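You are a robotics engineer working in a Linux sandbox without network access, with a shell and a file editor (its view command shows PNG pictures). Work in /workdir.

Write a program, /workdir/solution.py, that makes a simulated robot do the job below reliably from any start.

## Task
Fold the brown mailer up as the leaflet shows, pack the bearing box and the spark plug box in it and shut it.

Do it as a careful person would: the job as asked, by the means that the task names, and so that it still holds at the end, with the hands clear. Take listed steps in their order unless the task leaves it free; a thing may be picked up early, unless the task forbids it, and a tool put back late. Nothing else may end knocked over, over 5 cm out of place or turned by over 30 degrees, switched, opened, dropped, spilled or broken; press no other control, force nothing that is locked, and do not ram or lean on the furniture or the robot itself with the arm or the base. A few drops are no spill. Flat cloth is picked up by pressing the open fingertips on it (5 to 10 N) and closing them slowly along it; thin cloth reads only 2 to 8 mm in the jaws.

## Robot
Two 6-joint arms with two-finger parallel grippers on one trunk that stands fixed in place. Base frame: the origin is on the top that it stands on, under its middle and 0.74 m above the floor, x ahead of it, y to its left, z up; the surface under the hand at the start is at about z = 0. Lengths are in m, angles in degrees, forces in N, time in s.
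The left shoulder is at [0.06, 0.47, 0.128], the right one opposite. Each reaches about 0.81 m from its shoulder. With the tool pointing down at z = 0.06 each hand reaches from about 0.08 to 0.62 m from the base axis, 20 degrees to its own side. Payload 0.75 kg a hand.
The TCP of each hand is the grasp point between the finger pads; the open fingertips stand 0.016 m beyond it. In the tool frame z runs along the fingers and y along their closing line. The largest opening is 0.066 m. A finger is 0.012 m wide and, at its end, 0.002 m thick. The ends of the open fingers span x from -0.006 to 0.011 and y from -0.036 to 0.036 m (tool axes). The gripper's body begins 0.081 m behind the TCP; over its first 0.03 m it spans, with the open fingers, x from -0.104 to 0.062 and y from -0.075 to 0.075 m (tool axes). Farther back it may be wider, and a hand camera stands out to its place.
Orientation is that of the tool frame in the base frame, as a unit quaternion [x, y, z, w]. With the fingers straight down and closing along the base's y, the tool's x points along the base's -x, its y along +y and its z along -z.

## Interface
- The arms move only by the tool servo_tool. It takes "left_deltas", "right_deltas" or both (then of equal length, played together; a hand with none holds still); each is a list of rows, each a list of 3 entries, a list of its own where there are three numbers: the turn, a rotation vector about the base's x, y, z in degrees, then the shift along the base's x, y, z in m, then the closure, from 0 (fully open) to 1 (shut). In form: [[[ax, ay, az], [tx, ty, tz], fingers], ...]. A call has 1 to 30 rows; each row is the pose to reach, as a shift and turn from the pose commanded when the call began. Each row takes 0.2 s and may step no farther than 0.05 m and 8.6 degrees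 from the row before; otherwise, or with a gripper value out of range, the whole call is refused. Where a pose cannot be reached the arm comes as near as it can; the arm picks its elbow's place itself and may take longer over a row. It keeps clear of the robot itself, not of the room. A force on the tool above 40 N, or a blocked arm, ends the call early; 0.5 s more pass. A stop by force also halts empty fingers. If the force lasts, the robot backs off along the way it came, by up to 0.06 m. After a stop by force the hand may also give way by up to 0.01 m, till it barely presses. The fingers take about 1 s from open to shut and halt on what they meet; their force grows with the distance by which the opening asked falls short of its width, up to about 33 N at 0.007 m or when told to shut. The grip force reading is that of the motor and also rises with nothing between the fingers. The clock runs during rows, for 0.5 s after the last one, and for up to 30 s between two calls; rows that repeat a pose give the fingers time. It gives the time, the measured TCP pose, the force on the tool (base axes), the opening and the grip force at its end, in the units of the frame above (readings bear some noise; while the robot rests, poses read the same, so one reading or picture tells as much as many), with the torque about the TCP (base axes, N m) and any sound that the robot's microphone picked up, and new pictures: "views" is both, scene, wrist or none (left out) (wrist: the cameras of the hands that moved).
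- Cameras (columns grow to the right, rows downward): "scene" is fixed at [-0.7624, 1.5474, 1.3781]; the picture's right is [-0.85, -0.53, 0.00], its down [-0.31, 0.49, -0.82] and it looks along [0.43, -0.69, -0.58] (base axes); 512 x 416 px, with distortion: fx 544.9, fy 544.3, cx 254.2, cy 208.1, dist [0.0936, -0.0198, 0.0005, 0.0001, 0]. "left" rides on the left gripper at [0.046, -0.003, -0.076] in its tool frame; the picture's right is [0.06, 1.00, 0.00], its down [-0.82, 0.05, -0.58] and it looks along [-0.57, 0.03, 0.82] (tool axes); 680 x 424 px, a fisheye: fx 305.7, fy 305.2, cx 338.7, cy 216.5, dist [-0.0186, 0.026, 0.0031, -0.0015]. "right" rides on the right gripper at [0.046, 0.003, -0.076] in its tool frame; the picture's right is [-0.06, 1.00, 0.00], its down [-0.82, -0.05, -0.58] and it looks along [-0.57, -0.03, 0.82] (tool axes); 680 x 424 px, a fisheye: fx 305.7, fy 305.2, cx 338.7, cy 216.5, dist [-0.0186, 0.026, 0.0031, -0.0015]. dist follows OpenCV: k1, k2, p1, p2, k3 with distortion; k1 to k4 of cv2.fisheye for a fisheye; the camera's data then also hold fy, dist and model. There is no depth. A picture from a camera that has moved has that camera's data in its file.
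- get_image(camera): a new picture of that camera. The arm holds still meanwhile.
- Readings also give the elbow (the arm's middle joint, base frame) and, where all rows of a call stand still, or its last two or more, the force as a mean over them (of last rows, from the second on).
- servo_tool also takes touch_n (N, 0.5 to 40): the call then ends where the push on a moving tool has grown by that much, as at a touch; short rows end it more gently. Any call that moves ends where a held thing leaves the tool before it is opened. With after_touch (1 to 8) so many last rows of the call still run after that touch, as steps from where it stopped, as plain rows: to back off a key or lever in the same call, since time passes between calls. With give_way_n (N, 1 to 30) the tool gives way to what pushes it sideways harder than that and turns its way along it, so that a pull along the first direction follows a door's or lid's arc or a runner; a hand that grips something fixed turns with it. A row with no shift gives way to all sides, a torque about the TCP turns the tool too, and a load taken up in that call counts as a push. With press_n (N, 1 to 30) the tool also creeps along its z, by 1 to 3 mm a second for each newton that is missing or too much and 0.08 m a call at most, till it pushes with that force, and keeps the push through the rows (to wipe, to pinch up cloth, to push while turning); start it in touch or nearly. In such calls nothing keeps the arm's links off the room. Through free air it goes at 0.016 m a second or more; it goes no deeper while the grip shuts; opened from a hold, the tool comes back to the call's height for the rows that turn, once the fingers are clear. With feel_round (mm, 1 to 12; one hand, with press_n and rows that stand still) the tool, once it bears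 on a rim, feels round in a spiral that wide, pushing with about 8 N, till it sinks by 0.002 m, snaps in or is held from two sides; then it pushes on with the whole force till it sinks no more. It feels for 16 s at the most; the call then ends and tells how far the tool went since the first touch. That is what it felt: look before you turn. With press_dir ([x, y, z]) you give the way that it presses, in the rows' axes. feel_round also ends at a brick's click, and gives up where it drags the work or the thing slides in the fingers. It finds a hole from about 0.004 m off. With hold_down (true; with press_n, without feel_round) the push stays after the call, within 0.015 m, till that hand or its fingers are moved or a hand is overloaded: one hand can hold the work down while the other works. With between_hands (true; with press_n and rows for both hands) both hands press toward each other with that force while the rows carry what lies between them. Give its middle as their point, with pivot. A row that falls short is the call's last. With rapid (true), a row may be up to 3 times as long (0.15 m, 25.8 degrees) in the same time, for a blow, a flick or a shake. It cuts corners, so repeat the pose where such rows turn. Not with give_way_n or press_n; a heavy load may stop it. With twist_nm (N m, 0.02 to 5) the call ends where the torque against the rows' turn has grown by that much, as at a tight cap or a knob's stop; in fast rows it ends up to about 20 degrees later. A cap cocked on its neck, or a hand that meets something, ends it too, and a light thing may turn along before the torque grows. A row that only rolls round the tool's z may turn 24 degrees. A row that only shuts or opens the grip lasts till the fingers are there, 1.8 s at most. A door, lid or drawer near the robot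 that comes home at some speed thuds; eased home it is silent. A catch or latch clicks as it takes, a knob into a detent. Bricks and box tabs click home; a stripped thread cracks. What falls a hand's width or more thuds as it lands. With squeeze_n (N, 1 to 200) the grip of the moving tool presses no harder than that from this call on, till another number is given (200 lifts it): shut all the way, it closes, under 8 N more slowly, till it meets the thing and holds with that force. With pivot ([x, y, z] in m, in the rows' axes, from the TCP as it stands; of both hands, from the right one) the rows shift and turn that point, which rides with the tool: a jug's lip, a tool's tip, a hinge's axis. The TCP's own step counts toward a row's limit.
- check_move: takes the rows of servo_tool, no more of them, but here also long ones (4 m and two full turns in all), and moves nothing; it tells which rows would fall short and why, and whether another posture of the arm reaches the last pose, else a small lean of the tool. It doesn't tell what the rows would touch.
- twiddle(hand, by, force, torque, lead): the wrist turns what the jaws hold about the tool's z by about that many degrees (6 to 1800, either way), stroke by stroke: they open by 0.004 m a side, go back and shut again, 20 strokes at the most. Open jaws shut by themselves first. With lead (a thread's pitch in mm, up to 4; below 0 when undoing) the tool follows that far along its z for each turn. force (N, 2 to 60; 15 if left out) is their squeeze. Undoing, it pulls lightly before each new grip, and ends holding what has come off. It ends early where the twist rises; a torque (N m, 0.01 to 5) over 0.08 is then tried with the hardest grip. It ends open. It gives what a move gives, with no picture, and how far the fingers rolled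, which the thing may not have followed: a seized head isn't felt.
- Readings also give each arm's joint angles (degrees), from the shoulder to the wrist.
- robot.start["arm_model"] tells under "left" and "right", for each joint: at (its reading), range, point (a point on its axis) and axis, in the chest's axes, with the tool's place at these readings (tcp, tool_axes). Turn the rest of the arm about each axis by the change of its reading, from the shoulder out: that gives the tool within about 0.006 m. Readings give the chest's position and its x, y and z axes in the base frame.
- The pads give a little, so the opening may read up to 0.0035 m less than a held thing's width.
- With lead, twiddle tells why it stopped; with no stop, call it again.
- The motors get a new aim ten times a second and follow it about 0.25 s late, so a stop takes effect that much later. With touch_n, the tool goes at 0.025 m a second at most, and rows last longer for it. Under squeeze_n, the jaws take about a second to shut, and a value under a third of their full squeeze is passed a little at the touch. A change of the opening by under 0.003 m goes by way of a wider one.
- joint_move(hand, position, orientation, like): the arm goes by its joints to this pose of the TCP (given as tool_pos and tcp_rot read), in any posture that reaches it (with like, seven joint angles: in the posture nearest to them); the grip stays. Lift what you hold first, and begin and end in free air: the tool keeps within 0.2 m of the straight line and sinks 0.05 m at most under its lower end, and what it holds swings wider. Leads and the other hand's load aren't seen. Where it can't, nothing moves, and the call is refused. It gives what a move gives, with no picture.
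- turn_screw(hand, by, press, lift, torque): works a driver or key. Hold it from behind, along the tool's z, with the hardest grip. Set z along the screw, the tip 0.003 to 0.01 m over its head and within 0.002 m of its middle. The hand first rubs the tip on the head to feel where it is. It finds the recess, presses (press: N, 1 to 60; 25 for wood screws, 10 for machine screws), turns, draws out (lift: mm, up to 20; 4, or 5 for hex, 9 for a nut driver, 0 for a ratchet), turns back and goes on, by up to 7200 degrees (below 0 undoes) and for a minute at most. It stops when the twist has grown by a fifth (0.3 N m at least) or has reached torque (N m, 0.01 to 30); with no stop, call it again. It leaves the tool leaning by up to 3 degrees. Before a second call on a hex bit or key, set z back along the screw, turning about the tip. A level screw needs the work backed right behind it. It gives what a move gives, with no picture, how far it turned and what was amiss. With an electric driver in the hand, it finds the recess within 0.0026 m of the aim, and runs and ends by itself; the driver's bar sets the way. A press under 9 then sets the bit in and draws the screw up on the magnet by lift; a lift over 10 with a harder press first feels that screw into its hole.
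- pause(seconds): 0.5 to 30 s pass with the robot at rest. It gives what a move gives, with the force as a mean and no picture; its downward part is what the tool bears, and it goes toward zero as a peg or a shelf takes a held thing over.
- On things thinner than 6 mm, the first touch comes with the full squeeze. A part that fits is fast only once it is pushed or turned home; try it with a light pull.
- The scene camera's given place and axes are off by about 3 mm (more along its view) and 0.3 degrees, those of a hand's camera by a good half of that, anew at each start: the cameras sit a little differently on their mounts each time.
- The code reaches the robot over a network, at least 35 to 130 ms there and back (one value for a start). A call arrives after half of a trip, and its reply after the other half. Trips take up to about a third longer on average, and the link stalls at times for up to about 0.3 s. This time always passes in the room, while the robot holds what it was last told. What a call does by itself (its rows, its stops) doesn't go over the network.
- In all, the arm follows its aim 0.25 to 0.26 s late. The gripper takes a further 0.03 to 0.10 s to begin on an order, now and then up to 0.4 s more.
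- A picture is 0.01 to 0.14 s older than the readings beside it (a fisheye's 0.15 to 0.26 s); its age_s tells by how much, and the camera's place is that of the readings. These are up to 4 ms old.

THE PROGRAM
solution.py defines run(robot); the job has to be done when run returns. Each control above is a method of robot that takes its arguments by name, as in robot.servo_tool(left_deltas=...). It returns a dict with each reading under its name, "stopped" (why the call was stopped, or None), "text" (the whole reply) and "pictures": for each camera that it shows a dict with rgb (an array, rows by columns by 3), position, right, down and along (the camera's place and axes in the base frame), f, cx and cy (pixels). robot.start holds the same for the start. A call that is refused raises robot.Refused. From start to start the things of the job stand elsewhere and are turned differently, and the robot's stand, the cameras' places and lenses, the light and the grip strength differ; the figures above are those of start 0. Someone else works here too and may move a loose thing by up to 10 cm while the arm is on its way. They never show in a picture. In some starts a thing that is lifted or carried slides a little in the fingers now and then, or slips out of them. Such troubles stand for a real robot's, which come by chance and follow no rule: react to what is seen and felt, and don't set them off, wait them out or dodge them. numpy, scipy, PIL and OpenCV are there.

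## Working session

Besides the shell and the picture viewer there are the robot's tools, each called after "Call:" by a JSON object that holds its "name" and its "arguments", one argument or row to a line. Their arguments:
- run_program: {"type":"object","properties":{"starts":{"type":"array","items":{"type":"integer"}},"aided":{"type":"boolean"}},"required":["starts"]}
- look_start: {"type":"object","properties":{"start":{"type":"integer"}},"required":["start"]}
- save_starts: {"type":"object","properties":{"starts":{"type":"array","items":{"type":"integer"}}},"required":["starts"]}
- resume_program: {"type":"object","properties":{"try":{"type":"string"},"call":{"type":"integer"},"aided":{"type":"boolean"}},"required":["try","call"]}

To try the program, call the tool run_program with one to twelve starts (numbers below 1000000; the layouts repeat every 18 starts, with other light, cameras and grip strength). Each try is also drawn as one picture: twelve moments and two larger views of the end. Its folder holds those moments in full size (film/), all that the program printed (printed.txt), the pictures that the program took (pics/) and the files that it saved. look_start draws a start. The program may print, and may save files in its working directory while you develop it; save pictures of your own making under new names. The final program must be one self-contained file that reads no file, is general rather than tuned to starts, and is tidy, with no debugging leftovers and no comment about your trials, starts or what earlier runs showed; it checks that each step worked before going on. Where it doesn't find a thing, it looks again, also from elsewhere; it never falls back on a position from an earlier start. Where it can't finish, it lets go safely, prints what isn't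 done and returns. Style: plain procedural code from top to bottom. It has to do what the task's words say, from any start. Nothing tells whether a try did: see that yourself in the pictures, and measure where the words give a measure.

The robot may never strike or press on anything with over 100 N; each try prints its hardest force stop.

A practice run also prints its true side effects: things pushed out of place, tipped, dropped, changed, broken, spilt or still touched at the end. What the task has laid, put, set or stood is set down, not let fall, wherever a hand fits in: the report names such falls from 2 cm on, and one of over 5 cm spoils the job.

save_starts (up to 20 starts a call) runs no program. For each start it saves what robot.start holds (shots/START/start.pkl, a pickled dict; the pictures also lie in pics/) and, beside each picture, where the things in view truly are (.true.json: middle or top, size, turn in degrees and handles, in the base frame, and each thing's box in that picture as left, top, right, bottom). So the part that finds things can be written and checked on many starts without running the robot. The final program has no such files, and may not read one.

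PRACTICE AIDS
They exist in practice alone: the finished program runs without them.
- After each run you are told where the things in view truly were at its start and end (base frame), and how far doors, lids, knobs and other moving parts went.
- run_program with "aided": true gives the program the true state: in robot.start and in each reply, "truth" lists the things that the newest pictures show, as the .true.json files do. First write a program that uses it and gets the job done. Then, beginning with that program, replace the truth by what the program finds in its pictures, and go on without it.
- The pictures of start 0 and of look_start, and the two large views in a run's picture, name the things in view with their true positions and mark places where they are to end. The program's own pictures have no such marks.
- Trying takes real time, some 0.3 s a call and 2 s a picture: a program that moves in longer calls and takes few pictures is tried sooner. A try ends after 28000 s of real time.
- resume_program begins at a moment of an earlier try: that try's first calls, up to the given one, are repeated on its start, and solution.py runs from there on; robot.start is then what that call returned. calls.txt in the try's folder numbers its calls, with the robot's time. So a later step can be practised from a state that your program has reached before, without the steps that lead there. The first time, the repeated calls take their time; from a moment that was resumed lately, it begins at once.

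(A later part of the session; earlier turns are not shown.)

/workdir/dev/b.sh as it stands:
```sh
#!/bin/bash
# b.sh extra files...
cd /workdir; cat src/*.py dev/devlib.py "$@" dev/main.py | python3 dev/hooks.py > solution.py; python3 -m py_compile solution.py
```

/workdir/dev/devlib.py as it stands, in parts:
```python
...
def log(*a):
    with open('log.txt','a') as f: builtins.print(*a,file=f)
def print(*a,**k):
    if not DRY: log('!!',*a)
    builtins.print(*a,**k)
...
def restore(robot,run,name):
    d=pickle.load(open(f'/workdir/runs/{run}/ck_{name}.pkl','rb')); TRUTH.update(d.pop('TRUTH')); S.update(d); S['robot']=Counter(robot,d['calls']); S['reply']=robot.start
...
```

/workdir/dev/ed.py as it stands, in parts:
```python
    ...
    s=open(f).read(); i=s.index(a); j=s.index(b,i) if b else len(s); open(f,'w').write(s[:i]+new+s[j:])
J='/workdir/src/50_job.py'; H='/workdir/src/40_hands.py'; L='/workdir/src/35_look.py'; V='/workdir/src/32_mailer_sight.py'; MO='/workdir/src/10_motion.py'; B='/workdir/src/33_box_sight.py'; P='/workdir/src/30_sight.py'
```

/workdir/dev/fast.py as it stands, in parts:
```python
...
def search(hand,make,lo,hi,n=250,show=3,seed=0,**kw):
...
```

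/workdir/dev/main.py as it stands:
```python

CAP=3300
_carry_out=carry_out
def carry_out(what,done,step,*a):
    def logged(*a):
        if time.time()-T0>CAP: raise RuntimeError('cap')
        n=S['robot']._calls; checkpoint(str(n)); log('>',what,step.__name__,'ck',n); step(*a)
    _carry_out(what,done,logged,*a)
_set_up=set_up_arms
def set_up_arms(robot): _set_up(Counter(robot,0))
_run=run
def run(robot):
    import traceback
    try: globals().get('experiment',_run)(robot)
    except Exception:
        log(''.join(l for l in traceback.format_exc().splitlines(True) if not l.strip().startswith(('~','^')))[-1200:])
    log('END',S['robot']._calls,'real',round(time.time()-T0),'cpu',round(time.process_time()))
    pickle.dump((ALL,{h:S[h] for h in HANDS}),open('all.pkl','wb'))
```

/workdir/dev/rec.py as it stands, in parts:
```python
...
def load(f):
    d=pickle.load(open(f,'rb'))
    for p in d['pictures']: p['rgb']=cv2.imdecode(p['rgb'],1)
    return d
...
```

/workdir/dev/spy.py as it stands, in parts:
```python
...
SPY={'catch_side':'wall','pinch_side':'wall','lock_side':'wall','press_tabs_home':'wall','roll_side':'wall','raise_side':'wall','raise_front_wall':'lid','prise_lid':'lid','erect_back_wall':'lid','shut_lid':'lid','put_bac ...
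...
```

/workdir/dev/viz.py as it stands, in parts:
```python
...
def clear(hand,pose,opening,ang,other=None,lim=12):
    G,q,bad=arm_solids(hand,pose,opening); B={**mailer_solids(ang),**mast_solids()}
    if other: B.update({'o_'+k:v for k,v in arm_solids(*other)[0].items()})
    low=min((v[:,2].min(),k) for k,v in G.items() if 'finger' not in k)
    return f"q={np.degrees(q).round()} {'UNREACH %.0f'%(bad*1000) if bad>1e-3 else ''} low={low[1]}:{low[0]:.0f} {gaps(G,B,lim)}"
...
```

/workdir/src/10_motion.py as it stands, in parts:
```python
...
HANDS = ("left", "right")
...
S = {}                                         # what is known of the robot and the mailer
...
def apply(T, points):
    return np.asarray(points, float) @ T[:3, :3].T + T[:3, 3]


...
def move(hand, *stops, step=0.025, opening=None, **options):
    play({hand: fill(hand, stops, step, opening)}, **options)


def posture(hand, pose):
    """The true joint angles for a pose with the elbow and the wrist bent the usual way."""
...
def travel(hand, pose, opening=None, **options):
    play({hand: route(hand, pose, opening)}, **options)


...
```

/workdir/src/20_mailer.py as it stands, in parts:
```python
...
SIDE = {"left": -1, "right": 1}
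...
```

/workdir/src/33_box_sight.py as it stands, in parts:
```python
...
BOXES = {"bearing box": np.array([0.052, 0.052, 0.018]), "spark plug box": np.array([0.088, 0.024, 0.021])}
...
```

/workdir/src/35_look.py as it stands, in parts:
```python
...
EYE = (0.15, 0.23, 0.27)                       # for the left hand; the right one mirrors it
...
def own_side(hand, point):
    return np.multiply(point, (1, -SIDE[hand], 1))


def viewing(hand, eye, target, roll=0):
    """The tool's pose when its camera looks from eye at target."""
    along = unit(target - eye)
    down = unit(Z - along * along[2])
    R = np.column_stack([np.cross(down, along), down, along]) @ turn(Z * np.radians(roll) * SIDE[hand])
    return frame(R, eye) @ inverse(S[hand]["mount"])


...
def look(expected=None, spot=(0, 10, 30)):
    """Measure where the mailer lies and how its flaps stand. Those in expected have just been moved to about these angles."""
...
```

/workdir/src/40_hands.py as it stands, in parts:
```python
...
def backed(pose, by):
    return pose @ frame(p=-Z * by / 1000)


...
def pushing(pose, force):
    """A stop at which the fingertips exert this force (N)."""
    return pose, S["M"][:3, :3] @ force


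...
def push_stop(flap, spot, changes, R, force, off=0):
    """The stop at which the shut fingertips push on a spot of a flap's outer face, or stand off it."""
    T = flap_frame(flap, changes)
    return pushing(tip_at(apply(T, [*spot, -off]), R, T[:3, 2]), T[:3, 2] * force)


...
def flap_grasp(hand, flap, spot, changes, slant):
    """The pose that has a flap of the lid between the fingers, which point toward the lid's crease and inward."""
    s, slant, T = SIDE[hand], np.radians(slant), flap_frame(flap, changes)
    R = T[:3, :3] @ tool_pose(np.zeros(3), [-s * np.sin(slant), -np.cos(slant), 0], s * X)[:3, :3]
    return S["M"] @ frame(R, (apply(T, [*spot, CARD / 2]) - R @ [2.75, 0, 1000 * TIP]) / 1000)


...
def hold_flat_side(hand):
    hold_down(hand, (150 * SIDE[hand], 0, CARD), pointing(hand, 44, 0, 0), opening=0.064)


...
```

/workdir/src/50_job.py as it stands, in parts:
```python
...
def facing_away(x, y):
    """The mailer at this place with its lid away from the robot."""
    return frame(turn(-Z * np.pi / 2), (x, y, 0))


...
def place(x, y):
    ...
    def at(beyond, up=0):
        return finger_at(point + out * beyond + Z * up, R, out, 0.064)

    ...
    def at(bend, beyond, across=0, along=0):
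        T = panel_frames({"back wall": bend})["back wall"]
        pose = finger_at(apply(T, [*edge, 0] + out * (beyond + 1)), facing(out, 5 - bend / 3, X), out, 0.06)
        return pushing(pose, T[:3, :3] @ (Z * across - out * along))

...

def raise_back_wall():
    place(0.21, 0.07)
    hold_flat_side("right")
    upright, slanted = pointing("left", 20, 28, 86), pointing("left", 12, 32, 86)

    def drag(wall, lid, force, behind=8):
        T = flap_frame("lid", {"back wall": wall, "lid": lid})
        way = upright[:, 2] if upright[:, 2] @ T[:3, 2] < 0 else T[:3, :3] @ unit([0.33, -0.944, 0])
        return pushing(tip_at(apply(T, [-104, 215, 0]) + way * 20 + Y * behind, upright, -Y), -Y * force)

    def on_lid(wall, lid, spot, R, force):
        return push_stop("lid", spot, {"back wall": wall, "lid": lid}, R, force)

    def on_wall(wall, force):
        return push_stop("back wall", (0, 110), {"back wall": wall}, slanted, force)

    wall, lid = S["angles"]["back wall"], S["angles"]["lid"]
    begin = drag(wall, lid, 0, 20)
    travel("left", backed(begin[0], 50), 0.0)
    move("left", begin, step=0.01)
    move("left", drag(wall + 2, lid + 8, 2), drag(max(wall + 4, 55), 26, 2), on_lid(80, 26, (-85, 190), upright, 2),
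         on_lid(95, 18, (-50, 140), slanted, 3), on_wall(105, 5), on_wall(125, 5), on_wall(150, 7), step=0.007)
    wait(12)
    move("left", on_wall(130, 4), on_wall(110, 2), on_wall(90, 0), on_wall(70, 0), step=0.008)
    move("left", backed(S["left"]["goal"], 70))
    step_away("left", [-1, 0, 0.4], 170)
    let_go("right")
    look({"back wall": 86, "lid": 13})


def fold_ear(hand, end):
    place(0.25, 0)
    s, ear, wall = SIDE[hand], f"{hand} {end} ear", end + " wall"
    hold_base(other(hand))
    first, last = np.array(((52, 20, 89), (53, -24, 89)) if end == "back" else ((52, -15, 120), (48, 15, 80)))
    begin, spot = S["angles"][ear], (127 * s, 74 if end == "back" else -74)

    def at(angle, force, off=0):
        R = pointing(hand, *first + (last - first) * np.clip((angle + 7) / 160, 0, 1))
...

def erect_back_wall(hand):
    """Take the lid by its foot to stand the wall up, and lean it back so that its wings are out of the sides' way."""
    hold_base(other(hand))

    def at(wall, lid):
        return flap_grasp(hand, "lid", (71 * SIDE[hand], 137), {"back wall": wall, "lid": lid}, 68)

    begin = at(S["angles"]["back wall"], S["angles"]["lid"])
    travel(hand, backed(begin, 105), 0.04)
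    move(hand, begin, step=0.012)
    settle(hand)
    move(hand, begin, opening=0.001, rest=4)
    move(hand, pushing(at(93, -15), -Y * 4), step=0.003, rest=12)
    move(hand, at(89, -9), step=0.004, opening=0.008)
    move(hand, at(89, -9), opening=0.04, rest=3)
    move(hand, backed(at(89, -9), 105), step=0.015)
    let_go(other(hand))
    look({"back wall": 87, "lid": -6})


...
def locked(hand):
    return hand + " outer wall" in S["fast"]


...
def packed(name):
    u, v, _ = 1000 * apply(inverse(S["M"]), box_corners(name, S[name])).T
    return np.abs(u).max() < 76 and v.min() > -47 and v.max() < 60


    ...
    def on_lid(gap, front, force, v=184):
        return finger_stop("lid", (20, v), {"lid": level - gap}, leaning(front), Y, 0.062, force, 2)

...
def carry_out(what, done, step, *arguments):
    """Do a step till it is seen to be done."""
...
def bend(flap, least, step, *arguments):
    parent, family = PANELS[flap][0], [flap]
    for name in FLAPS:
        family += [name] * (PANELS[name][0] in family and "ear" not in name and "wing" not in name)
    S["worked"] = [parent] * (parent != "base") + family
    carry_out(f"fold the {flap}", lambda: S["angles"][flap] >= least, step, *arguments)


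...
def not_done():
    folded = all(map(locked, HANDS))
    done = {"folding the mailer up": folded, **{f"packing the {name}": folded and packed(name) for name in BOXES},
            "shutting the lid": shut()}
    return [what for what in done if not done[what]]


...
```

```bash
cd /workdir/dev; cat off.py; cat > t71.py <<'E'
from off import *
d=pickle.load(open('/workdir/runs/102_start96/ck_157.pkl','rb')); S.update(d); S['M']=facing_away(0.21,0.07)
print(np.degrees(S['left']['limits']).round())
corners=np.array([[x,y,z] for x in(-.104,.062) for y in(-.075,.075) for z in(-.081,-.111)])
for st in [(22,18),(18,25),(25,40),(32,86),(12,86),(93,-15)]:
    for spot,sl in [((-71,137),68),((-71,150),60),((-71,150),50),((-71,160),45),((-71,165),55)]:
        P=flap_grasp('left','lid',spot,{'back wall':st[0],'lid':st[1]},sl)
        q,s=posture('left',P); q2,s2=posture('left',backed(P,105))
        print(st,spot,sl,np.degrees(q).round(),round(s*1000,1),round(s2*1000,1),'low',(1000*apply(P,corners)[:,2].min()).round(),'cam',(1000*apply(P,[.1,0,-.09])[2]).round(),'x',(1000*apply(backed(P,105),corners)[:,0].max()).round())
E
python3 t71.py
python3 - <<'E'
import glob,pickle,re
for f in sorted(glob.glob('/workdir/runs/0[7-9]*/log.txt')+glob.glob('/workdir/runs/1*/log.txt')):
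    m=re.search(r'raise_back_wall ck (\d+)',open(f).read())
    if m:
        try:
            d=pickle.load(open(f.replace('log.txt',f'ck_{m[1]}.pkl'),'rb')); print(f"{d['angles']['back wall']:.0f}/{d['angles']['lid']:.0f}",end=' ')
        except Exception as e: pass
E
```

```text
# offline environment: from off import *
import glob
for f in sorted(glob.glob('/workdir/src/*.py'))+['/workdir/dev/devlib.py','/workdir/dev/viz.py','/workdir/dev/fast.py']: exec(compile(__import__("hooks").hooked(open(f).read()),f,'exec'))
DRY=True
class R0: start=pickle.load(open('/workdir/shots/3/start.pkl','rb'))
set_up_arms(R0); S['M']=frame(turn(-Z*np.pi/2),[0.17,0,0]); S.update(angles=dict.fromkeys(list(PANELS)[1:], 0.0), fast={},worked=[])
def lastrun(): return sorted(glob.glob('/workdir/runs/*'))[-1]
[[-174.  -29.    3. -174. -104. -174.]
 [ 174.   69.  177.  174.  125.  174.]]
(22, 18) (-71, 137) 68 [ 21.  33. 116.  86.  76. -96.] 0.0 0.0 low -33.0 cam 4.0 x 529.0
(22, 18) (-71, 150) 60 [ 21.  32. 109.  76.  77. -86.] 0.0 0.0 low -15.0 cam 25.0 x 556.0
(22, 18) (-71, 150) 50 [ 23.  34. 101.  66.  80. -77.] 0.0 0.0 low -2.0 cam 41.0 x 573.0
(22, 18) (-71, 160) 45 [ 23.  35.  95.  60.  83. -72.] 0.0 0.0 low 11.0 cam 55.0 x 588.0
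(22, 18) (-71, 165) 55 [ 21.  33. 102.  70.  80. -79.] 0.0 0.0 low 1.0 cam 42.0 x 577.0
(18, 25) (-71, 137) 68 [ 21.  33. 117.  86.  75. -99.] 0.0 0.0 low -35.0 cam -2.0 x 526.0
(18, 25) (-71, 150) 60 [ 21.  32. 109.  76.  76. -89.] 0.0 0.0 low -15.0 cam 20.0 x 552.0
(18, 25) (-71, 150) 50 [ 23.  33. 102.  65.  78. -80.] 0.0 0.0 low -2.0 cam 37.0 x 569.0
(18, 25) (-71, 160) 45 [ 24.  34.  96.  60.  81. -74.] 0.0 0.0 low 12.0 cam 53.0 x 582.0
(18, 25) (-71, 165) 55 [ 21.  32. 103.  70.  78. -82.] 0.0 0.0 low 2.0 cam 39.0 x 572.0
(25, 40) (-71, 137) 68 [  23.   24.  125.   91.   66. -120.] 0.0 0.0 low -5.0 cam -2.0 x 478.0
(25, 40) (-71, 150) 60 [  24.   21.  120.   79.   63. -107.] 0.0 0.0 low 21.0 cam 27.0 x 493.0
(25, 40) (-71, 150) 50 [ 26.  20. 114.  66.  62. -94.] 0.0 0.0 low 39.0 cam 50.0 x 502.0
(25, 40) (-71, 160) 45 [ 27.  19. 109.  59.  64. -86.] 0.0 0.0 low 57.0 cam 70.0 x 510.0
(25, 40) (-71, 165) 55 [ 25.  19. 115.  71.  63. -98.] 0.0 0.0 low 44.0 cam 52.0 x 504.0
(32, 86) (-71, 137) 68 [  31.   15.  143.  123.   57. -174.] 7.2 1.8 low -1.0 cam 6.0 x 368.0
(32, 86) (-71, 150) 60 [  37.    6.  144.  125.   43. -174.] 4.7 0.0 low 24.0 cam 34.0 x 349.0
(32, 86) (-71, 150) 50 [  43.    1.  142.  125.   26. -174.] 2.1 0.0 low 42.0 cam 56.0 x 332.0
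(32, 86) (-71, 160) 45 [  47.   -3.  141.  119.   16. -169.] 0.0 0.0 low 59.0 cam 76.0 x 320.0
(32, 86) (-71, 165) 55 [  41.   -0.  144.  123.   32. -174.] 1.8 0.0 low 46.0 cam 58.0 x 333.0
(12, 86) (-71, 137) 68 [  27.   21.  135.  109.   58. -164.] 0.0 0.0 low 3.0 cam -18.0 x 397.0
(12, 86) (-71, 150) 60 [  30.   13.  134.  102.   47. -152.] 0.0 0.0 low 32.0 cam 14.0 x 391.0
(12, 86) (-71, 150) 50 [  34.    9.  132.   88.   36. -135.] 0.0 0.0 low 51.0 cam 38.0 x 387.0
(12, 86) (-71, 160) 45 [  37.    6.  130.   75.   32. -119.] 0.0 0.0 low 71.0 cam 61.0 x 383.0
(12, 86) (-71, 165) 55 [  32.    8.  133.   93.   41. -140.] 0.0 0.0 low 56.0 cam 41.0 x 387.0
(93, -15) (-71, 137) 68 [  30.    8.  140.  100.   58. -133.] 0.0 0.0 low 48.0 cam 32.0 x 379.0
(93, -15) (-71, 150) 60 [  32.    3.  135.   86.   52. -116.] 0.0 0.0 low 76.0 cam 64.0 x 386.0
(93, -15) (-71, 150) 50 [ 35.   1. 130.  69.  49. -98.] 0.0 0.0 low 95.0 cam 88.0 x 391.0
(93, -15) (-71, 160) 45 [ 36.  -0. 126.  59.  50. -87.] 0.0 0.0 low 115.0 cam 110.0 x 395.0
(93, -15) (-71, 165) 55 [  33.   -0.  131.   75.   51. -103.] 0.0 0.0 low 100.0 cam 90.0 x 392.0
29/9 24/17 24/13 27/9 25/12 26/11 28/11 28/11 25/12 26/12 23/13 25/11 28/9 29/11 26/14 31/5 26/11 25/11 27/14 26/11 31/0 28/11 28/10 27/11 28/11 30/10 25/11 29/10 26/12 27/13 26/13 28/11 21/18 28/6 
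```

```bash
cd /workdir; cat dev/dry.py | head -40; python3 - <<'E'
p='src/50_job.py'; s=open(p).read()
s=s.replace('''def raise_back_wall():
    place(0.21, 0.07)
    hold_flat_side("right")
''','''def push_back_wall():
    """Drag the lid up by a corner, slide down behind it and press the wall far over, so that it stays upright."""
    hold_flat_side("right")
''')
s=s.replace('''    def on_wall(wall, force):
        return push_stop("back wall", (0, 110), {"back wall": wall}, slanted, force)
''','''    def on_wall(wall, force, u=0):
        return push_stop("back wall", (u, 110), {"back wall": wall}, slanted, force)
''')
s=s.replace('''    begin = drag(wall, lid, 0, 20)
    travel("left", backed(begin[0], 50), 0.0)
    move("left", begin, step=0.01)
    move("left", drag(wall + 2, lid + 8, 2), drag(max(wall + 4, 55), 26, 2), on_lid(80, 26, (-85, 190), upright, 2),
         on_lid(95, 18, (-50, 140), slanted, 3), on_wall(105, 5), on_wall(125, 5), on_wall(150, 7), step=0.007)
''','''    begin = drag(wall, lid, 0, 20)
    if wall < 45:
        down = [drag(55, 26, 2), on_lid(80, 26, (-85, 190), upright, 2), on_lid(95, 18, (-50, 140), slanted, 3)]
    else:                                      # half up already: get below the lid's crease before pushing on
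        down = [on_lid(wall + 2, lid + 8, (-85, 140), upright, 1), on_wall(wall + 2, 2, -75), on_wall(90, 5, -50)]
    travel("left", backed(begin[0], 50), 0.0)
    move("left", begin, step=0.01)
    move("left", drag(wall + 2, lid + 8, 2), *down, on_wall(105, 5), on_wall(125, 5), on_wall(150, 7), step=0.007)
''')
s=s.replace('''    look({"back wall": 86, "lid": 13})

''','''    look({"back wall": 86, "lid": 13})


def raise_back_wall():
    place(0.21, 0.07)
    if S["angles"]["lid"] < 35:
        push_back_wall()
    if S["angles"]["lid"] >= 35:               # the lid's crease has given way instead of the wall's
        erect_back_wall("left", 160, 45)

''')
s=s.replace('''def erect_back_wall(hand):''','''def erect_back_wall(hand, v=137, slant=68):''')
s=s.replace('''(71 * SIDE[hand], 137), {"back wall": wall, "lid": lid}, 68)

    begin = at(S["angles"]["back wall"], S["angles"]["lid"])
''','''(71 * SIDE[hand], v), {"back wall": wall, "lid": lid}, slant)

    seen = S["angles"]["back wall"], S["angles"]["lid"]
    begin, *between, end = [at(*angles) for angles in np.linspace(seen, (93, -15), 2 + int(abs(93 - seen[0]) / 22))]
''')
s=s.replace('''move(hand, pushing(at(93, -15), -Y * 4), step=0.003, rest=12)''','''move(hand, *[pushing(pose, -Y * 4) for pose in (*between, end)], step=0.003, rest=12)''')
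open(p,'w').write(s)
E
diff old/s101/50_job.py src/50_job.py
```

```text
# dry run of dev/exp.py (or argv[1]): clearance along every path
from off import *
import off, inspect
G=off.__dict__
LIM=float(os.environ.get("LIM",8))
def rooms(T,o,B,TB=np.eye(4),slope=True,near=14):
    Gr=gripper(o); rel=inverse(TB)@T; out={}
    def weigh(d,p):
        r=np.hypot(TIP*1000-p[:,2],np.maximum(0,np.abs(p[:,1])-o*500)) if slope else np.full(len(p),99.)
        return np.where(r[:,None]<near,99,d*np.maximum(1,60/np.maximum(r,1))[:,None])
    a=weigh(B.sd(apply(rel,Gr.pts)),Gr.pts); p=apply(inverse(rel),B.pts); b=weigh(Gr.sd(p),p)
    for j,n in enumerate(B.names):
        i=a[:,j].argmin(); bb=b[B.own==j]; k=bb.min(0).argmin()
        out[n]=min((a[i,j],Gr.names[Gr.own[i]]),(bb[:,k].min(),Gr.names[k]))
    if slope:
        z=weigh(apply(T,Gr.pts)[:,2:3],Gr.pts)[:,0]; out['bench']=(z.min(),Gr.names[Gr.own[z.argmin()]])
    return out
def dplay(paths,**kw):
    st=[f for f in inspect.stack()[1:] if f.function not in('move','travel','take_pictures','look','go','hold_down','let_go','step_away','hold_wall','release_wall')]; caller=st[0]
    free=any(f.function in('travel','take_pictures','slide_blank','carry') for f in inspect.stack()[1:3]) or os.environ.get('EVERY')
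    for hand,path in paths.items():
        arm=S[hand]; q=arm['wanted']+arm['offset']; W={}; q5=99; lim=(99,0); op=arm['asked']; oh=other(hand)
        for k,(pose,f,op) in enumerate(path):
            q,bad=solve_joints(arm,pose,q,calm=0.015)
            if bad>0.004: print('UNREACH',hand,caller.function,caller.lineno,k,len(path),np.degrees(q).round()); raise SystemExit
            q5=min(q5,abs(np.degrees(q[4]))); l=np.degrees(np.minimum(q-arm['limits'][0],arm['limits'][1]-q)); lim=min(lim,(l.min(),l.argmin()+1))
            if (k%3 and k<len(path)-1) or (caller.function=='slide_blank' and (np.any(f) or np.any(arm['force']) or caller.lineno>53)): continue
            T=to_mm(pose); og=paths[oh][min(k,len(paths[oh])-1)][0] if oh in paths else S[oh]['goal']
            R=rooms(T,op,world(S['angles']),slope=caller.function in('slide_blank','carry') or bool(os.environ.get('EVERY'))) if free else {}
            d=min((v,n) for n,v in rooms(T,op,gripper(S[oh]['asked']),to_mm(og),False).items()); R['*'+d[1]]=d[0]
            pts=apply(inverse(S['M']),forward(arm,q)[1])*1000; fa=world(S['angles']).sd(np.linspace(pts[2],pts[4],12)).min(0)-30; R['~'+world(S['angles']).names[fa.argmin()]]=(fa.min(),'forearm')
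            for n,(d,p) in R.items():
                if d<W.get(n,(LIM,))[0]: W[n]=(d,p,round(100*(k+1)/len(path)))
        arm.update(goal=pose,force=f,wanted=q-arm['offset'],q=q-arm['offset'],asked=op,opening=op+0.007*(caller.function=='close_on'))
        msg=' '.join(f'{p}/{short(n)}:{d:.0f}@{k}' for n,(d,p,k) in sorted(W.items(),key=lambda x:x[1])[:3])+(f' q5={q5:.0f}' if q5<15 else '')+(f' lim{lim[1]}={lim[0]:.0f}' if lim[0]<4 else '')
        if msg or os.environ.get('ALL'): print(hand[0],caller.function,caller.lineno,inspect.stack()[2].function,msg,np.degrees(q).round().astype(int))
    if caller.function=='press_tabs_home': S['clicks']=2
nop=lambda *a,**k:None
import cam
TR=cam.truth(int(sys.argv[1]) if len(sys.argv)>1 else 7)
191,192c191,192
< def raise_back_wall():
<     place(0.21, 0.07)
---
> def push_back_wall():
>     """Drag the lid up by a corner, slide down behind it and press the wall far over, so that it stays upright."""
204,205c204,205
<     def on_wall(wall, force):
<         return push_stop("back wall", (0, 110), {"back wall": wall}, slanted, force)
---
>     def on_wall(wall, force, u=0):
>         return push_stop("back wall", (u, 110), {"back wall": wall}, slanted, force)
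208a209,212
>     if wall < 45:
>         down = [drag(55, 26, 2), on_lid(80, 26, (-85, 190), upright, 2), on_lid(95, 18, (-50, 140), slanted, 3)]
>     else:                                      # half up already: get below the lid's crease before pushing on
>         down = [on_lid(wall + 2, lid + 8, (-85, 140), upright, 1), on_wall(wall + 2, 2, -75), on_wall(90, 5, -50)]
211,212c215
<     move("left", drag(wall + 2, lid + 8, 2), drag(max(wall + 4, 55), 26, 2), on_lid(80, 26, (-85, 190), upright, 2),
<          on_lid(95, 18, (-50, 140), slanted, 3), on_wall(105, 5), on_wall(125, 5), on_wall(150, 7), step=0.007)
---
>     move("left", drag(wall + 2, lid + 8, 2), *down, on_wall(105, 5), on_wall(125, 5), on_wall(150, 7), step=0.007)
220a224,231
> def raise_back_wall():
>     place(0.21, 0.07)
>     if S["angles"]["lid"] < 35:
>         push_back_wall()
>     if S["angles"]["lid"] >= 35:               # the lid's crease has given way instead of the wall's
>         erect_back_wall("left", 160, 45)
> 
> 
257c268
< def erect_back_wall(hand):
---
> def erect_back_wall(hand, v=137, slant=68):
262c273
<         return flap_grasp(hand, "lid", (71 * SIDE[hand], 137), {"back wall": wall, "lid": lid}, 68)
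---
>         return flap_grasp(hand, "lid", (71 * SIDE[hand], v), {"back wall": wall, "lid": lid}, slant)
264c275,276
<     begin = at(S["angles"]["back wall"], S["angles"]["lid"])
---
>     seen = S["angles"]["back wall"], S["angles"]["lid"]
>     begin, *between, end = [at(*angles) for angles in np.linspace(seen, (93, -15), 2 + int(abs(93 - seen[0]) / 22))]
269c281
<     move(hand, pushing(at(93, -15), -Y * 4), step=0.003, rest=12)
---
>     move(hand, *[pushing(pose, -Y * 4) for pose in (*between, end)], step=0.003, rest=12)
```

```bash
cd /workdir/dev; tail -n +41 dry.py; cp exp.py exp_old.py
```

```text
def find_blank(p): S['M']=true_frame(TR['brown mailer']); return True
def find_box(n,p):
    if n not in S: S[n]=true_frame(TR[n])
    return True
def follow(p,m):
    S['angles'].update(m); return True
    if 'left lid wing' in m or 'lid' in m: pass
G.update(miss=lambda h:np.zeros(3),fit_mount=nop,place_camera=lambda p:True,play=dplay,wait=nop,settle=nop,photograph=lambda h:dict(camera=h),fit_offsets=lambda p:True,locate_blank=find_blank,find_box=find_box,follow_mailer=follow)
do_job()
```

```bash
cd /workdir/dev; head -n -1 dry.py > dry3.py; cat >> dry3.py <<'E'
def reset(w,l):
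    S['M']=facing_away(0.21,0.07); S['angles'].update({'front wall':86,'back wall':w,'lid':l,'left front ear':-12,'right front ear':-12})
    for h in HANDS:
        P=viewing(h,own_side(h,EYE),apply(S['M'],[0,.01,.03])); q=posture(h,P)[0]; S[h].update(goal=P,wanted=q,q=q,force=np.zeros(3))
for st in [(32,86),(15,86),(20,40),(30,50),(50,70),(70,50),(86,40)]:
    print('--',st); reset(*st)
    try: erect_back_wall('left',160,45)
    except (SystemExit,Failed) as e: print('fail',e)
for st in [(60,22),(50,10),(70,30)]:
    print('-- push',st); reset(*st)
    try: push_back_wall()
    except (SystemExit,Failed) as e: print('fail',e)
E
ALL=1 timeout 300 python3 dry3.py 2>&1 | grep -v "take_pic\|look \|^r " | cut -c1-170
```

```text
-- (32, 86)
l erect_back_wall 277 erect_back_wall  lim2=0 [  38  -29  148   59   24 -111]
l erect_back_wall 278 erect_back_wall  lim2=3 [  46   -3  140  113   16 -163]
l erect_back_wall 280 erect_back_wall  [  46   -3  141  116   16 -166]
l erect_back_wall 281 erect_back_wall  [ 36   0 126  59  50 -87]
l erect_back_wall 282 erect_back_wall  [ 36  -1 126  59  48 -88]
l erect_back_wall 283 erect_back_wall  [ 36  -1 126  59  48 -88]
l erect_back_wall 284 erect_back_wall  [ 22 -12 123  49  67 -83]
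-- (15, 86)
l erect_back_wall 277 erect_back_wall  [  26  -15  135   56   44 -106]
l erect_back_wall 278 erect_back_wall  [  38    4  131   77   29 -122]
l erect_back_wall 280 erect_back_wall  [  38    4  131   78   29 -123]
l erect_back_wall 281 erect_back_wall  [ 36   0 126  59  50 -87]
l erect_back_wall 282 erect_back_wall  [ 36  -1 126  59  48 -88]
l erect_back_wall 283 erect_back_wall  [ 36  -1 126  59  48 -88]
l erect_back_wall 284 erect_back_wall  [ 22 -12 123  49  67 -83]
-- (20, 40)
l erect_back_wall 277 erect_back_wall  [ 15  18 100  51  82 -80]
l erect_back_wall 278 erect_back_wall  [ 26  23 106  59  68 -84]
l erect_back_wall 280 erect_back_wall  [ 26  23 106  59  68 -84]
l erect_back_wall 281 erect_back_wall  [ 36   0 126  59  50 -87]
l erect_back_wall 282 erect_back_wall  [ 36  -1 126  59  48 -88]
l erect_back_wall 283 erect_back_wall  [ 36  -1 126  59  48 -88]
l erect_back_wall 284 erect_back_wall  [ 22 -12 123  49  67 -83]
-- (30, 50)
l erect_back_wall 277 erect_back_wall  [ 19  -1 117  51  66 -90]
l erect_back_wall 278 erect_back_wall  [ 31  10 119  60  50 -95]
l erect_back_wall 280 erect_back_wall  [ 31  10 119  60  50 -95]
l erect_back_wall 281 erect_back_wall  [ 36   0 126  59  50 -87]
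l erect_back_wall 282 erect_back_wall  [ 36  -1 126  59  48 -88]
l erect_back_wall 283 erect_back_wall  [ 36  -1 126  59  48 -88]
l erect_back_wall 284 erect_back_wall  [ 22 -12 123  49  67 -83]
-- (50, 70)
fail the left hand cannot reach [0.243 0.225 0.161]
-- (70, 50)
fail the left hand cannot reach [0.224 0.225 0.172]
-- (86, 40)
fail the left hand cannot reach [0.196 0.225 0.168]
-- push (60, 22)
l push_back_wall 213 push_back_wall  [  29   19   79   29   98 -151]
l push_back_wall 214 push_back_wall  [  33   18   88   30   89 -152]
l push_back_wall 215 push_back_wall forearm/~f:-26@100 [  53   28   93   33   74 -139]
l push_back_wall 217 push_back_wall forearm/~f:-21@8 [  47   34   77   30   84 -140]
l push_back_wall 218 push_back_wall  [  43   35   65   29   96 -137]
l push_back_wall 219 step_away  [  27   14   87   24  103 -151]
-- push (50, 10)
l push_back_wall 213 push_back_wall  [  27   26   71   29   99 -153]
l push_back_wall 214 push_back_wall  [  30   25   80   29   90 -154]
l push_back_wall 215 push_back_wall forearm/~f:3@70 [  53   28   93   33   74 -139]
l push_back_wall 217 push_back_wall forearm/~f:5@83 [  47   34   77   30   84 -140]
l push_back_wall 218 push_back_wall  [  43   35   65   29   96 -137]
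l push_back_wall 219 step_away  [  27   14   87   24  103 -151]
-- push (70, 30)
l push_back_wall 213 push_back_wall finger+1/tf:6@54 [  32   13   86   30   95 -150]
l push_back_wall 214 push_back_wall  [  35   13   95   31   86 -151]
l push_back_wall 215 push_back_wall forearm/~f:7@100 [  53   28   93   33   74 -139]
l push_back_wall 217 push_back_wall  [  47   34   77   30   84 -140]
l push_back_wall 218 push_back_wall  [  43   35   65   29   96 -137]
l push_back_wall 219 step_away  [  27   14   87   24  103 -151]
```

```bash
cd /workdir; python3 - <<'E'
p='src/50_job.py'; s=open(p).read()
s=s.replace('''def raise_back_wall():
    place(0.21, 0.07)
    if S["angles"]["lid"] < 35:
        push_back_wall()
    if S["angles"]["lid"] >= 35:               # the lid's crease has given way instead of the wall's
        erect_back_wall("left", 160, 45)
''','''def lid_bent_over():
    """Whether the lid's crease has given way instead of the back wall's."""
    return S["angles"]["lid"] > max(35, 80 - S["angles"]["back wall"])


def raise_back_wall():
    if not lid_bent_over():
        place(0.21, 0.07)
        push_back_wall()
    if lid_bent_over():
        place(0.22, 0)
        erect_back_wall("left", 160, 45)
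''')
open(p,'w').write(s)
E
cd dev; sed -i 's/facing_away(0.21,0.07)/facing_away(0.21,0.014)/; s/(20,40),(30,50)/(25,56),(40,95)/' dry3.py; ALL=1 timeout 300 python3 dry3.py 2>&1 | grep -v "take_pic\|look \|^r .*  \[\|push\|28[0234] \|step_aw" | cut -c1-170
```

```text
-- (32, 86)
l erect_back_wall 286 erect_back_wall  q5=10 [  54    4  131  118   10 -163]
l erect_back_wall 287 erect_back_wall  q5=11 [ 44   6 118  59  45 -81]
l erect_back_wall 288 erect_back_wall  [ 44   5 118  59  44 -82]
l erect_back_wall 289 erect_back_wall  [ 44   5 118  59  44 -82]
l erect_back_wall 290 erect_back_wall  [ 32  -8 118  50  60 -76]
-- (15, 86)
l erect_back_wall 286 erect_back_wall  [  46   10  123   76   24 -115]
l erect_back_wall 287 erect_back_wall  [ 44   6 118  59  45 -81]
l erect_back_wall 288 erect_back_wall  [ 44   5 118  59  44 -82]
l erect_back_wall 289 erect_back_wall  [ 44   5 118  59  44 -82]
l erect_back_wall 290 erect_back_wall  [ 32  -8 118  50  60 -76]
-- (25, 56)
l erect_back_wall 286 erect_back_wall  [ 39  15 112  61  45 -90]
l erect_back_wall 287 erect_back_wall  [ 44   6 118  59  45 -81]
l erect_back_wall 288 erect_back_wall  [ 44   5 118  59  44 -82]
l erect_back_wall 289 erect_back_wall  [ 44   5 118  59  44 -82]
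l erect_back_wall 290 erect_back_wall  [ 32  -8 118  50  60 -76]
-- (40, 95)
r hold_base 110 hold_down root-1/tf:5@96 [ 81   6 109 -20  45 -92]
l erect_back_wall 286 erect_back_wall  [  64    5  139 -161   25  113]
l erect_back_wall 287 erect_back_wall  q5=1 lim4=0 [  44    6  118 -121  -45   99]
l erect_back_wall 288 erect_back_wall  [  44    5  118 -121  -44   98]
l erect_back_wall 289 erect_back_wall  [  44    5  118 -121  -44   98]
l erect_back_wall 290 erect_back_wall  [  32   -8  118 -130  -60  104]
-- (50, 70)
l erect_back_wall 286 erect_back_wall  q5=3 [  59    0  131   70    3 -112]
l erect_back_wall 287 erect_back_wall  q5=6 [ 44   6 118  59  45 -81]
l erect_back_wall 288 erect_back_wall  [ 44   5 118  59  44 -82]
l erect_back_wall 289 erect_back_wall  [ 44   5 118  59  44 -82]
l erect_back_wall 290 erect_back_wall  [ 32  -8 118  50  60 -76]
-- (70, 50)
r hold_base 110 hold_down cam/tf:1@100 [ 81   6 109 -20  45 -92]
l erect_back_wall 286 erect_back_wall  q5=4 [ 62  -3 135  10  -4 -50]
l erect_back_wall 287 erect_back_wall  q5=1 [ 44   6 118  59  45 -81]
l erect_back_wall 288 erect_back_wall  [ 44   5 118  59  44 -82]
l erect_back_wall 289 erect_back_wall  [ 44   5 118  59  44 -82]
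l erect_back_wall 290 erect_back_wall  [ 32  -8 118  50  60 -76]
-- (86, 40)
r hold_base 110 hold_down root-1/tf:-5@85 finger-1/lid:8@73 [ 81   6 109 -20  45 -92]
r hold_base 110 hold_down forearm/~f:2@40 [ 78  21 107 -25  32 -89]
fail the left hand cannot reach [0.196 0.169 0.168]
```

```bash
cd /workdir; cat > dev/wall_exp.py <<'E'
SPY.clear(); SPY.update(push_back_wall='lid',erect_back_wall='lid')
def experiment(robot):
    restore(robot,'102_start96',CK)
    bend("back wall", 72, raise_back_wall)
    if FULL:
        SPY.clear()
        for hand in ("right", "left"):
            for end in ("back", "front"):
                bend(f"{hand} {end} ear", 72, fold_ear, hand, end)
        for hand in ("right", "left"):
            carry_out(f"lock the {hand} side", lambda: locked(hand), lock_side, hand)
        for name in BOXES:
            carry_out(f"pack the {name}", lambda: packed(name), pack, name)
        carry_out("shut the lid", shut, close_up)
    print(not_done())
CK='157'; FULL=False
E
dev/b.sh dev/aided.py dev/spy.py dev/wall_exp.py
```

```text
(no output)
```

Call:
{"name": "resume_program", "arguments": {
  "try": "102_start96",
  "call": 157,
  "aided": true
}}

```text
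start 96: the program ran to its end; ended at 478 s after 30 calls; force stops 1, the hardest at 40 N; side effects: none; picture: runs/103_start96/film.png
truly, at the start (base frame, m): brown mailer middle [0.172, -0.004, 0.002], turned 59.0 degrees; bearing box middle [0.088, 0.333, 0.009], turned -26.0 degrees; brown mailer inside top [0.168, -0.002, 0.003], turned 59.0 degrees; spark plug box middle [0.18, -0.264, 0.011], turned 101.0 degrees; brown mailer front wall middle [0.247, -0.048, 0.002], turned to 0.0 degrees (shut 90.0, open 0.0); brown mailer left front ear middle [0.188, -0.147, 0.002], turned to -0.0 degrees (shut 90.0, open 0.0); brown mailer right front ear middle [0.305, 0.051, 0.002], turned to -0.0 degrees (shut 90.0, open 0.0); brown mailer right inner wall middle [0.27, 0.163, 0.002], turned to 0.0 degrees (shut 90.0, open 0.0); brown mailer right wall top middle [0.253, 0.134, 0.002], turned to 0.0 degrees (shut 90.0, open 0.0); brown mailer right outer wall middle [0.235, 0.104, 0.002], turned to -0.0 degrees (shut 90.0, open 0.0); brown mailer left outer wall middle [0.108, -0.111, 0.002], turned to -0.0 degrees (shut 90.0, open 0.0); brown mailer right back ear middle [0.156, 0.139, 0.002], turned to 0.0 degrees (shut 90.0, open 0.0); brown mailer left wall top middle [0.09, -0.141, 0.002], turned to 0.0 degrees (shut 90.0, open 0.0); brown mailer left inner wall middle [0.073, -0.171, 0.002], turned to 0.0 degrees (shut 90.0, open 0.0); brown mailer back wall middle [0.096, 0.041, 0.002], turned to -0.0 degrees (shut 90.0, open 0.0); brown mailer right lid wing middle [0.075, 0.176, 0.002], turned to 0.0 degrees (shut 90.0, open 0.0)
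truly, at the end (base frame, m): brown mailer middle [0.204, 0.068, 0.002], turned -90.0 degrees; bearing box middle [0.088, 0.333, 0.009], turned -26.0 degrees; brown mailer inside top [0.208, 0.068, 0.003], turned -90.0 degrees; spark plug box middle [0.246, -0.345, 0.011], turned 0.0 degrees; brown mailer left lid wing middle [0.239, 0.173, 0.115], turned to 0.8 degrees (shut 90.0, open 0.0); brown mailer tuck flap middle [0.207, 0.068, 0.191], turned to -0.6 degrees (shut 90.0, open 0.0); brown mailer lid middle [0.24, 0.068, 0.115], turned to 24.0 degrees (shut 90.0, open 0.0); brown mailer left front ear middle [0.137, 0.182, 0.031], turned to -12.8 degrees (shut 90.0, open 0.0); brown mailer right lid wing middle [0.239, -0.038, 0.115], turned to 0.8 degrees (shut 90.0, open 0.0); brown mailer left back ear middle [0.264, 0.183, 0.032], turned to -8.7 degrees (shut 90.0, open 0.0); brown mailer left outer wall middle [0.203, 0.193, 0.002], turned to 0.0 degrees (shut 90.0, open 0.0); brown mailer front wall middle [0.143, 0.067, 0.032], turned to 82.4 degrees (shut 90.0, open 0.0); brown mailer left wall top middle [0.203, 0.227, 0.002], turned to -0.1 degrees (shut 90.0, open 0.0); brown mailer left inner wall middle [0.203, 0.262, 0.002], turned to 0.1 degrees (shut 90.0, open 0.0); brown mailer right inner wall middle [0.205, -0.127, 0.003], turned to 0.3 degrees (shut 90.0, open 0.0); brown mailer right front ear middle [0.138, -0.047, 0.031], turned to -12.8 degrees (shut 90.0, open 0.0)
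truly, parts that move: brown mailer front wall turns from 90 (shut) to 0 (open) degrees: 0 at the start, 0 to 146.3 on the way, 82.4 at the end; brown mailer left front ear turns from 90 (shut) to 0 (open) degrees: -0 at the start, -27.5 to 0.1 on the way, -12.8 at the end; brown mailer right front ear turns from 90 (shut) to 0 (open) degrees: -0 at the start, -27.5 to 0.3 on the way, -12.8 at the end; brown mailer right inner wall turns from 90 (shut) to 0 (open) degrees: 0 at the start, 0 to 0.7 on the way, 0.3 at the end; brown mailer right wall top turns from 90 (shut) to 0 (open) degrees: 0 at the start, -0.5 to 1.4 on the way, 1.3 at the end; brown mailer right outer wall turns from 90 (shut) to 0 (open) degrees: -0 at the start, -0.1 to 0.5 on the way, -0 at the end; brown mailer left outer wall turns from 90 (shut) to 0 (open) degrees: -0 at the start, -0.1 to 0.8 on the way, 0 at the end; brown mailer right back ear turns from 90 (shut) to 0 (open) degrees: 0 at the start, -21.2 to 0.1 on the way, -8.7 at the end
['folding the mailer up', 'packing the bearing box', 'packing the spark plug box', 'shutting the lid']
```

```bash
cd /workdir; cat $(ls -d runs/* | tail -1)/log.txt
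```

```text
> fold the back wall raise_back_wall ck 157
  slide_blank n=166 t=412 (209,67,-90) e(-0,5,0.0) [2% 329/333] fw=87 bw=20 lid=20? lfe=-12 rfe=-13
      .push_ba l174 [19 -1 0 1 87 21] tip -99 207 63 F -1 0 -2 op 0/24 M 0 -5 2 t0
      .push_ba l177 [16 -1 1 1 84 143] tip -2 16 35 F 0 9 13 op 0/25 M 0 -5 2 t0
      .push_ba l180 [24 -1 1 1 82 89] tip 0 81 50 F 2 1 1 op 0/25 M 0 -5 2 t0
  push_back_wall n=187 t=478 (208,68,-90) e(-0,4,0.1) [2% 350/373] fw=83 bw=89? lid=24 lbe=-9 rbe=-9?
!! ['folding the mailer up', 'packing the bearing box', 'packing the spark plug box', 'shutting the lid']
END 187 real 494 cpu 3
```

```bash
cd /workdir; sed -i "s/^CK=.*/CK='184'; FULL=True/" dev/wall_exp.py; dev/b.sh dev/aided.py dev/spy.py dev/wall_exp.py
```

```text
(no output)
```

Call:
{"name": "resume_program", "arguments": {
  "try": "102_start96",
  "call": 184,
  "aided": true
}}

```text
start 96: the program ran to its end; ended at 879 s after 135 calls; force stops 0; side effects: none; picture: runs/104_start96/film.png
truly, at the start (base frame, m): brown mailer middle [0.172, -0.004, 0.002], turned 59.0 degrees; bearing box middle [0.088, 0.333, 0.009], turned -26.0 degrees; brown mailer inside top [0.168, -0.002, 0.003], turned 59.0 degrees; spark plug box middle [0.18, -0.264, 0.011], turned 101.0 degrees; brown mailer front wall middle [0.247, -0.048, 0.002], turned to 0.0 degrees (shut 90.0, open 0.0); brown mailer left front ear middle [0.188, -0.147, 0.002], turned to -0.0 degrees (shut 90.0, open 0.0); brown mailer right front ear middle [0.305, 0.051, 0.002], turned to -0.0 degrees (shut 90.0, open 0.0); brown mailer right inner wall middle [0.27, 0.163, 0.002], turned to 0.0 degrees (shut 90.0, open 0.0); brown mailer right wall top middle [0.253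, 0.134, 0.002], turned to 0.0 degrees (shut 90.0, open 0.0); brown mailer right outer wall middle [0.235, 0.104, 0.002], turned to -0.0 degrees (shut 90.0, open 0.0); brown mailer left outer wall middle [0.108, -0.111, 0.002], turned to -0.0 degrees (shut 90.0, open 0.0); brown mailer right back ear middle [0.156, 0.139, 0.002], turned to 0.0 degrees (shut 90.0, open 0.0); brown mailer left wall top middle [0.09, -0.141, 0.002], turned to 0.0 degrees (shut 90.0, open 0.0); brown mailer left inner wall middle [0.073, -0.171, 0.002], turned to 0.0 degrees (shut 90.0, open 0.0); brown mailer back wall middle [0.096, 0.041, 0.002], turned to -0.0 degrees (shut 90.0, open 0.0); brown mailer right lid wing middle [0.075, 0.176, 0.002], turned to 0.0 degrees (shut 90.0, open 0.0)
truly, at the end (base frame, m): brown mailer middle [0.244, 0.007, 0.002], turned -90.0 degrees; bearing box middle [0.088, 0.333, 0.009], turned -26.0 degrees; brown mailer inside top [0.248, 0.007, 0.003], turned -90.0 degrees; spark plug box middle [0.246, -0.345, 0.011], turned 0.0 degrees; brown mailer left front ear middle [0.173, 0.122, 0.028], turned to -9.9 degrees (shut 90.0, open 0.0); brown mailer right front ear middle [0.172, -0.107, 0.028], turned to -9.9 degrees (shut 90.0, open 0.0); brown mailer left lid wing middle [0.328, 0.112, 0.09], turned to -1.2 degrees (shut 90.0, open 0.0); brown mailer right lid wing middle [0.327, -0.098, 0.09], turned to -1.2 degrees (shut 90.0, open 0.0); brown mailer tuck flap middle [0.297, 0.007, 0.166], turned to -8.5 degrees (shut 90.0, open 0.0); brown mailer left wall top middle [0.244, 0.167, 0.002], turned to -0.4 degrees (shut 90.0, open 0.0); brown mailer left inner wall middle [0.245, 0.201, 0.002], turned to 0.3 degrees (shut 90.0, open 0.0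); brown mailer left outer wall middle [0.244, 0.132, 0.002], turned to 0.2 degrees (shut 90.0, open 0.0); brown mailer right inner wall middle [0.243, -0.187, 0.002], turned to 0.1 degrees (shut 90.0, open 0.0); brown mailer right wall top middle [0.243, -0.153, 0.002], turned to -0.2 degrees (shut 90.0, open 0.0); brown mailer right outer wall middle [0.243, -0.118, 0.002], turned to 0.0 degrees (shut 90.0, open 0.0); brown mailer right back ear middle [0.31, -0.091, 0.039], turned to 71.1 degrees (shut 90.0, open 0.0)
truly, parts that move: brown mailer front wall turns from 90 (shut) to 0 (open) degrees: 0 at the start, 0 to 87.1 on the way, 69.2 at the end; brown mailer left front ear turns from 90 (shut) to 0 (open) degrees: -0 at the start, -12.9 to -0 on the way, -9.9 at the end; brown mailer right front ear turns from 90 (shut) to 0 (open) degrees: -0 at the start, -12.9 to -0 on the way, -9.9 at the end; brown mailer right inner wall turns from 90 (shut) to 0 (open) degrees: 0 at the start, 0 to 0.5 on the way, 0.1 at the end; brown mailer right wall top turns from 90 (shut) to 0 (open) degrees: 0 at the start, -0.4 to 1.6 on the way, -0.2 at the end; brown mailer right outer wall turns from 90 (shut) to 0 (open) degrees: -0 at the start, -0.2 to 0.1 on the way, 0 at the end; brown mailer left outer wall turns from 90 (shut) to 0 (open) degrees: -0 at the start, -0 to 0.7 on the way, 0.2 at the end; brown mailer right back ear turns from 90 (shut) to 0 (open) degrees: 0 at the start, -2 to 123.4 on the way, 71.1 at the end
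```

```bash
cd /workdir; cut -c1-200 $(ls -d runs/* | tail -1)/log.txt
```

```text
> fold the back wall raise_back_wall ck 184
  slide_blank n=193 t=500 (221,4,-90) e(0,5,-0.2) [2% 355/371] fw=70? bw=30? lid=84? tf=-9 lfe=-9 rfe=-10
      .erect_b l201 [85 -8 -1 -1 70 29] tip -72 95 69 F -2 -1 0 op 2/33 M 0 -5 2 t0
      .erect_b l204 [-14 -8 -1 -1 70 94] tip -71 61 105 F 0 4 1 op 2/33 M 0 -5 2 t0
      .erect_b l206 [12 -8 -2 -1 70 79] tip -72 67 101 F 3 4 -3 op 8/1 M 0 -5 2 t0
      .erect_b l208 [22 -8 -1 -1 70 66] tip -72 66 101 F -1 1 -3 op 40/0 M 0 -5 2 t0
  erect_back_wall n=214 t=546 (221,4,-90) e(0,5,-0.1) [2% 324/331] bw=46? lid=22?
> fold the back wall raise_back_wall ck 214
  slide_blank n=223 t=569 (213,68,-90) e(-0,5,0.2) [2% 328/333] bw=43
      .push_ba l229 [20 -8 1 -1 70 42] tip -99 165 105 F 3 8 0 op 0/26 M 0 -5 2 t0
      .push_ba l232 [137 -23 -4 -4 47 62] tip 2 1 33 F -4 -6 10 op 0/26 M 0 -5 2 t0
      .push_ba l235 [119 -9 -1 -1 68 29] tip 0 82 53 F -3 -3 2 op 0/26 M 0 -5 2 t0
  push_back_wall n=242 t=630 (213,69,-90) e(-1,5,0.0) [2% 246/277] bw=80? lid=-124/86 lbe=-9/0 llw=-11/-1 rbe=-15?
> fold the right back ear fold_ear ck 242
  slide_blank n=251 t=653 (250,3,-90) e(1,5,-0.4) [3% 247/262] lid=-113? lbe=-12? llw=-12/-1 rlw=-10/-1
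  fold_ear n=269 t=711 (249,5,-90) e(0,5,-0.5) [5% 232/243] bw=120? tf=-21/-9 lbe=-20? llw=-12/-1 rbe=-0/71 rlw=-14/-1
> fold the right back ear fold_ear ck 269
  fold_ear n=286 t=767 (249,6,-90) e(0,5,-0.4) [5% 220/233] tf=-21/-8 llw=-12/-1 rbe=1/71 rlw=-15/-1
> fold the right back ear fold_ear ck 286
  fold_ear n=302 t=822 (249,6,-90) e(1,5,-0.3) [7% 220/229] bw=115? lid=-95? tf=-21/-8 llw=-12/-1 rbe=5/71 rlw=-20/-1
> fold the right back ear fold_ear ck 302
  BAD fold_ear n=319 t=879 (249,6,-90) e(1,5,-0.3) [7% 229/236] tf=-21/-8 llw=-12/-1 rbe=5/71 rlw=-20/-1
  RECOVER n=319 t=879 (249,7,-90) e(0,5,-0.3) [7% 229/235] bw=120? tf=-18/-8 llw=-12/-1 rbe=-1/71 rlw=-26/-1
Traceback (most recent call last):
  File "solution.py", line 1945, in run
    try: globals().get('experiment',_run)(robot)
  File "solution.py", line 1924, in experiment
    bend(f"{hand} {end} ear", 72, fold_ear, hand, end)
  File "solution.py", line 1790, in bend
    carry_out(f"fold the {flap}", lambda: S["angles"][flap] >= least, step, *arguments)
  File "solution.py", line 1939, in carry_out
    _carry_out(what,done,logged,*a)
  File "solution.py", line 1782, in carry_out
    raise GivenUp("could not " + what)
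<run_path>.GivenUp: could not fold the right back ear

END 319 real 510 cpu 13
```

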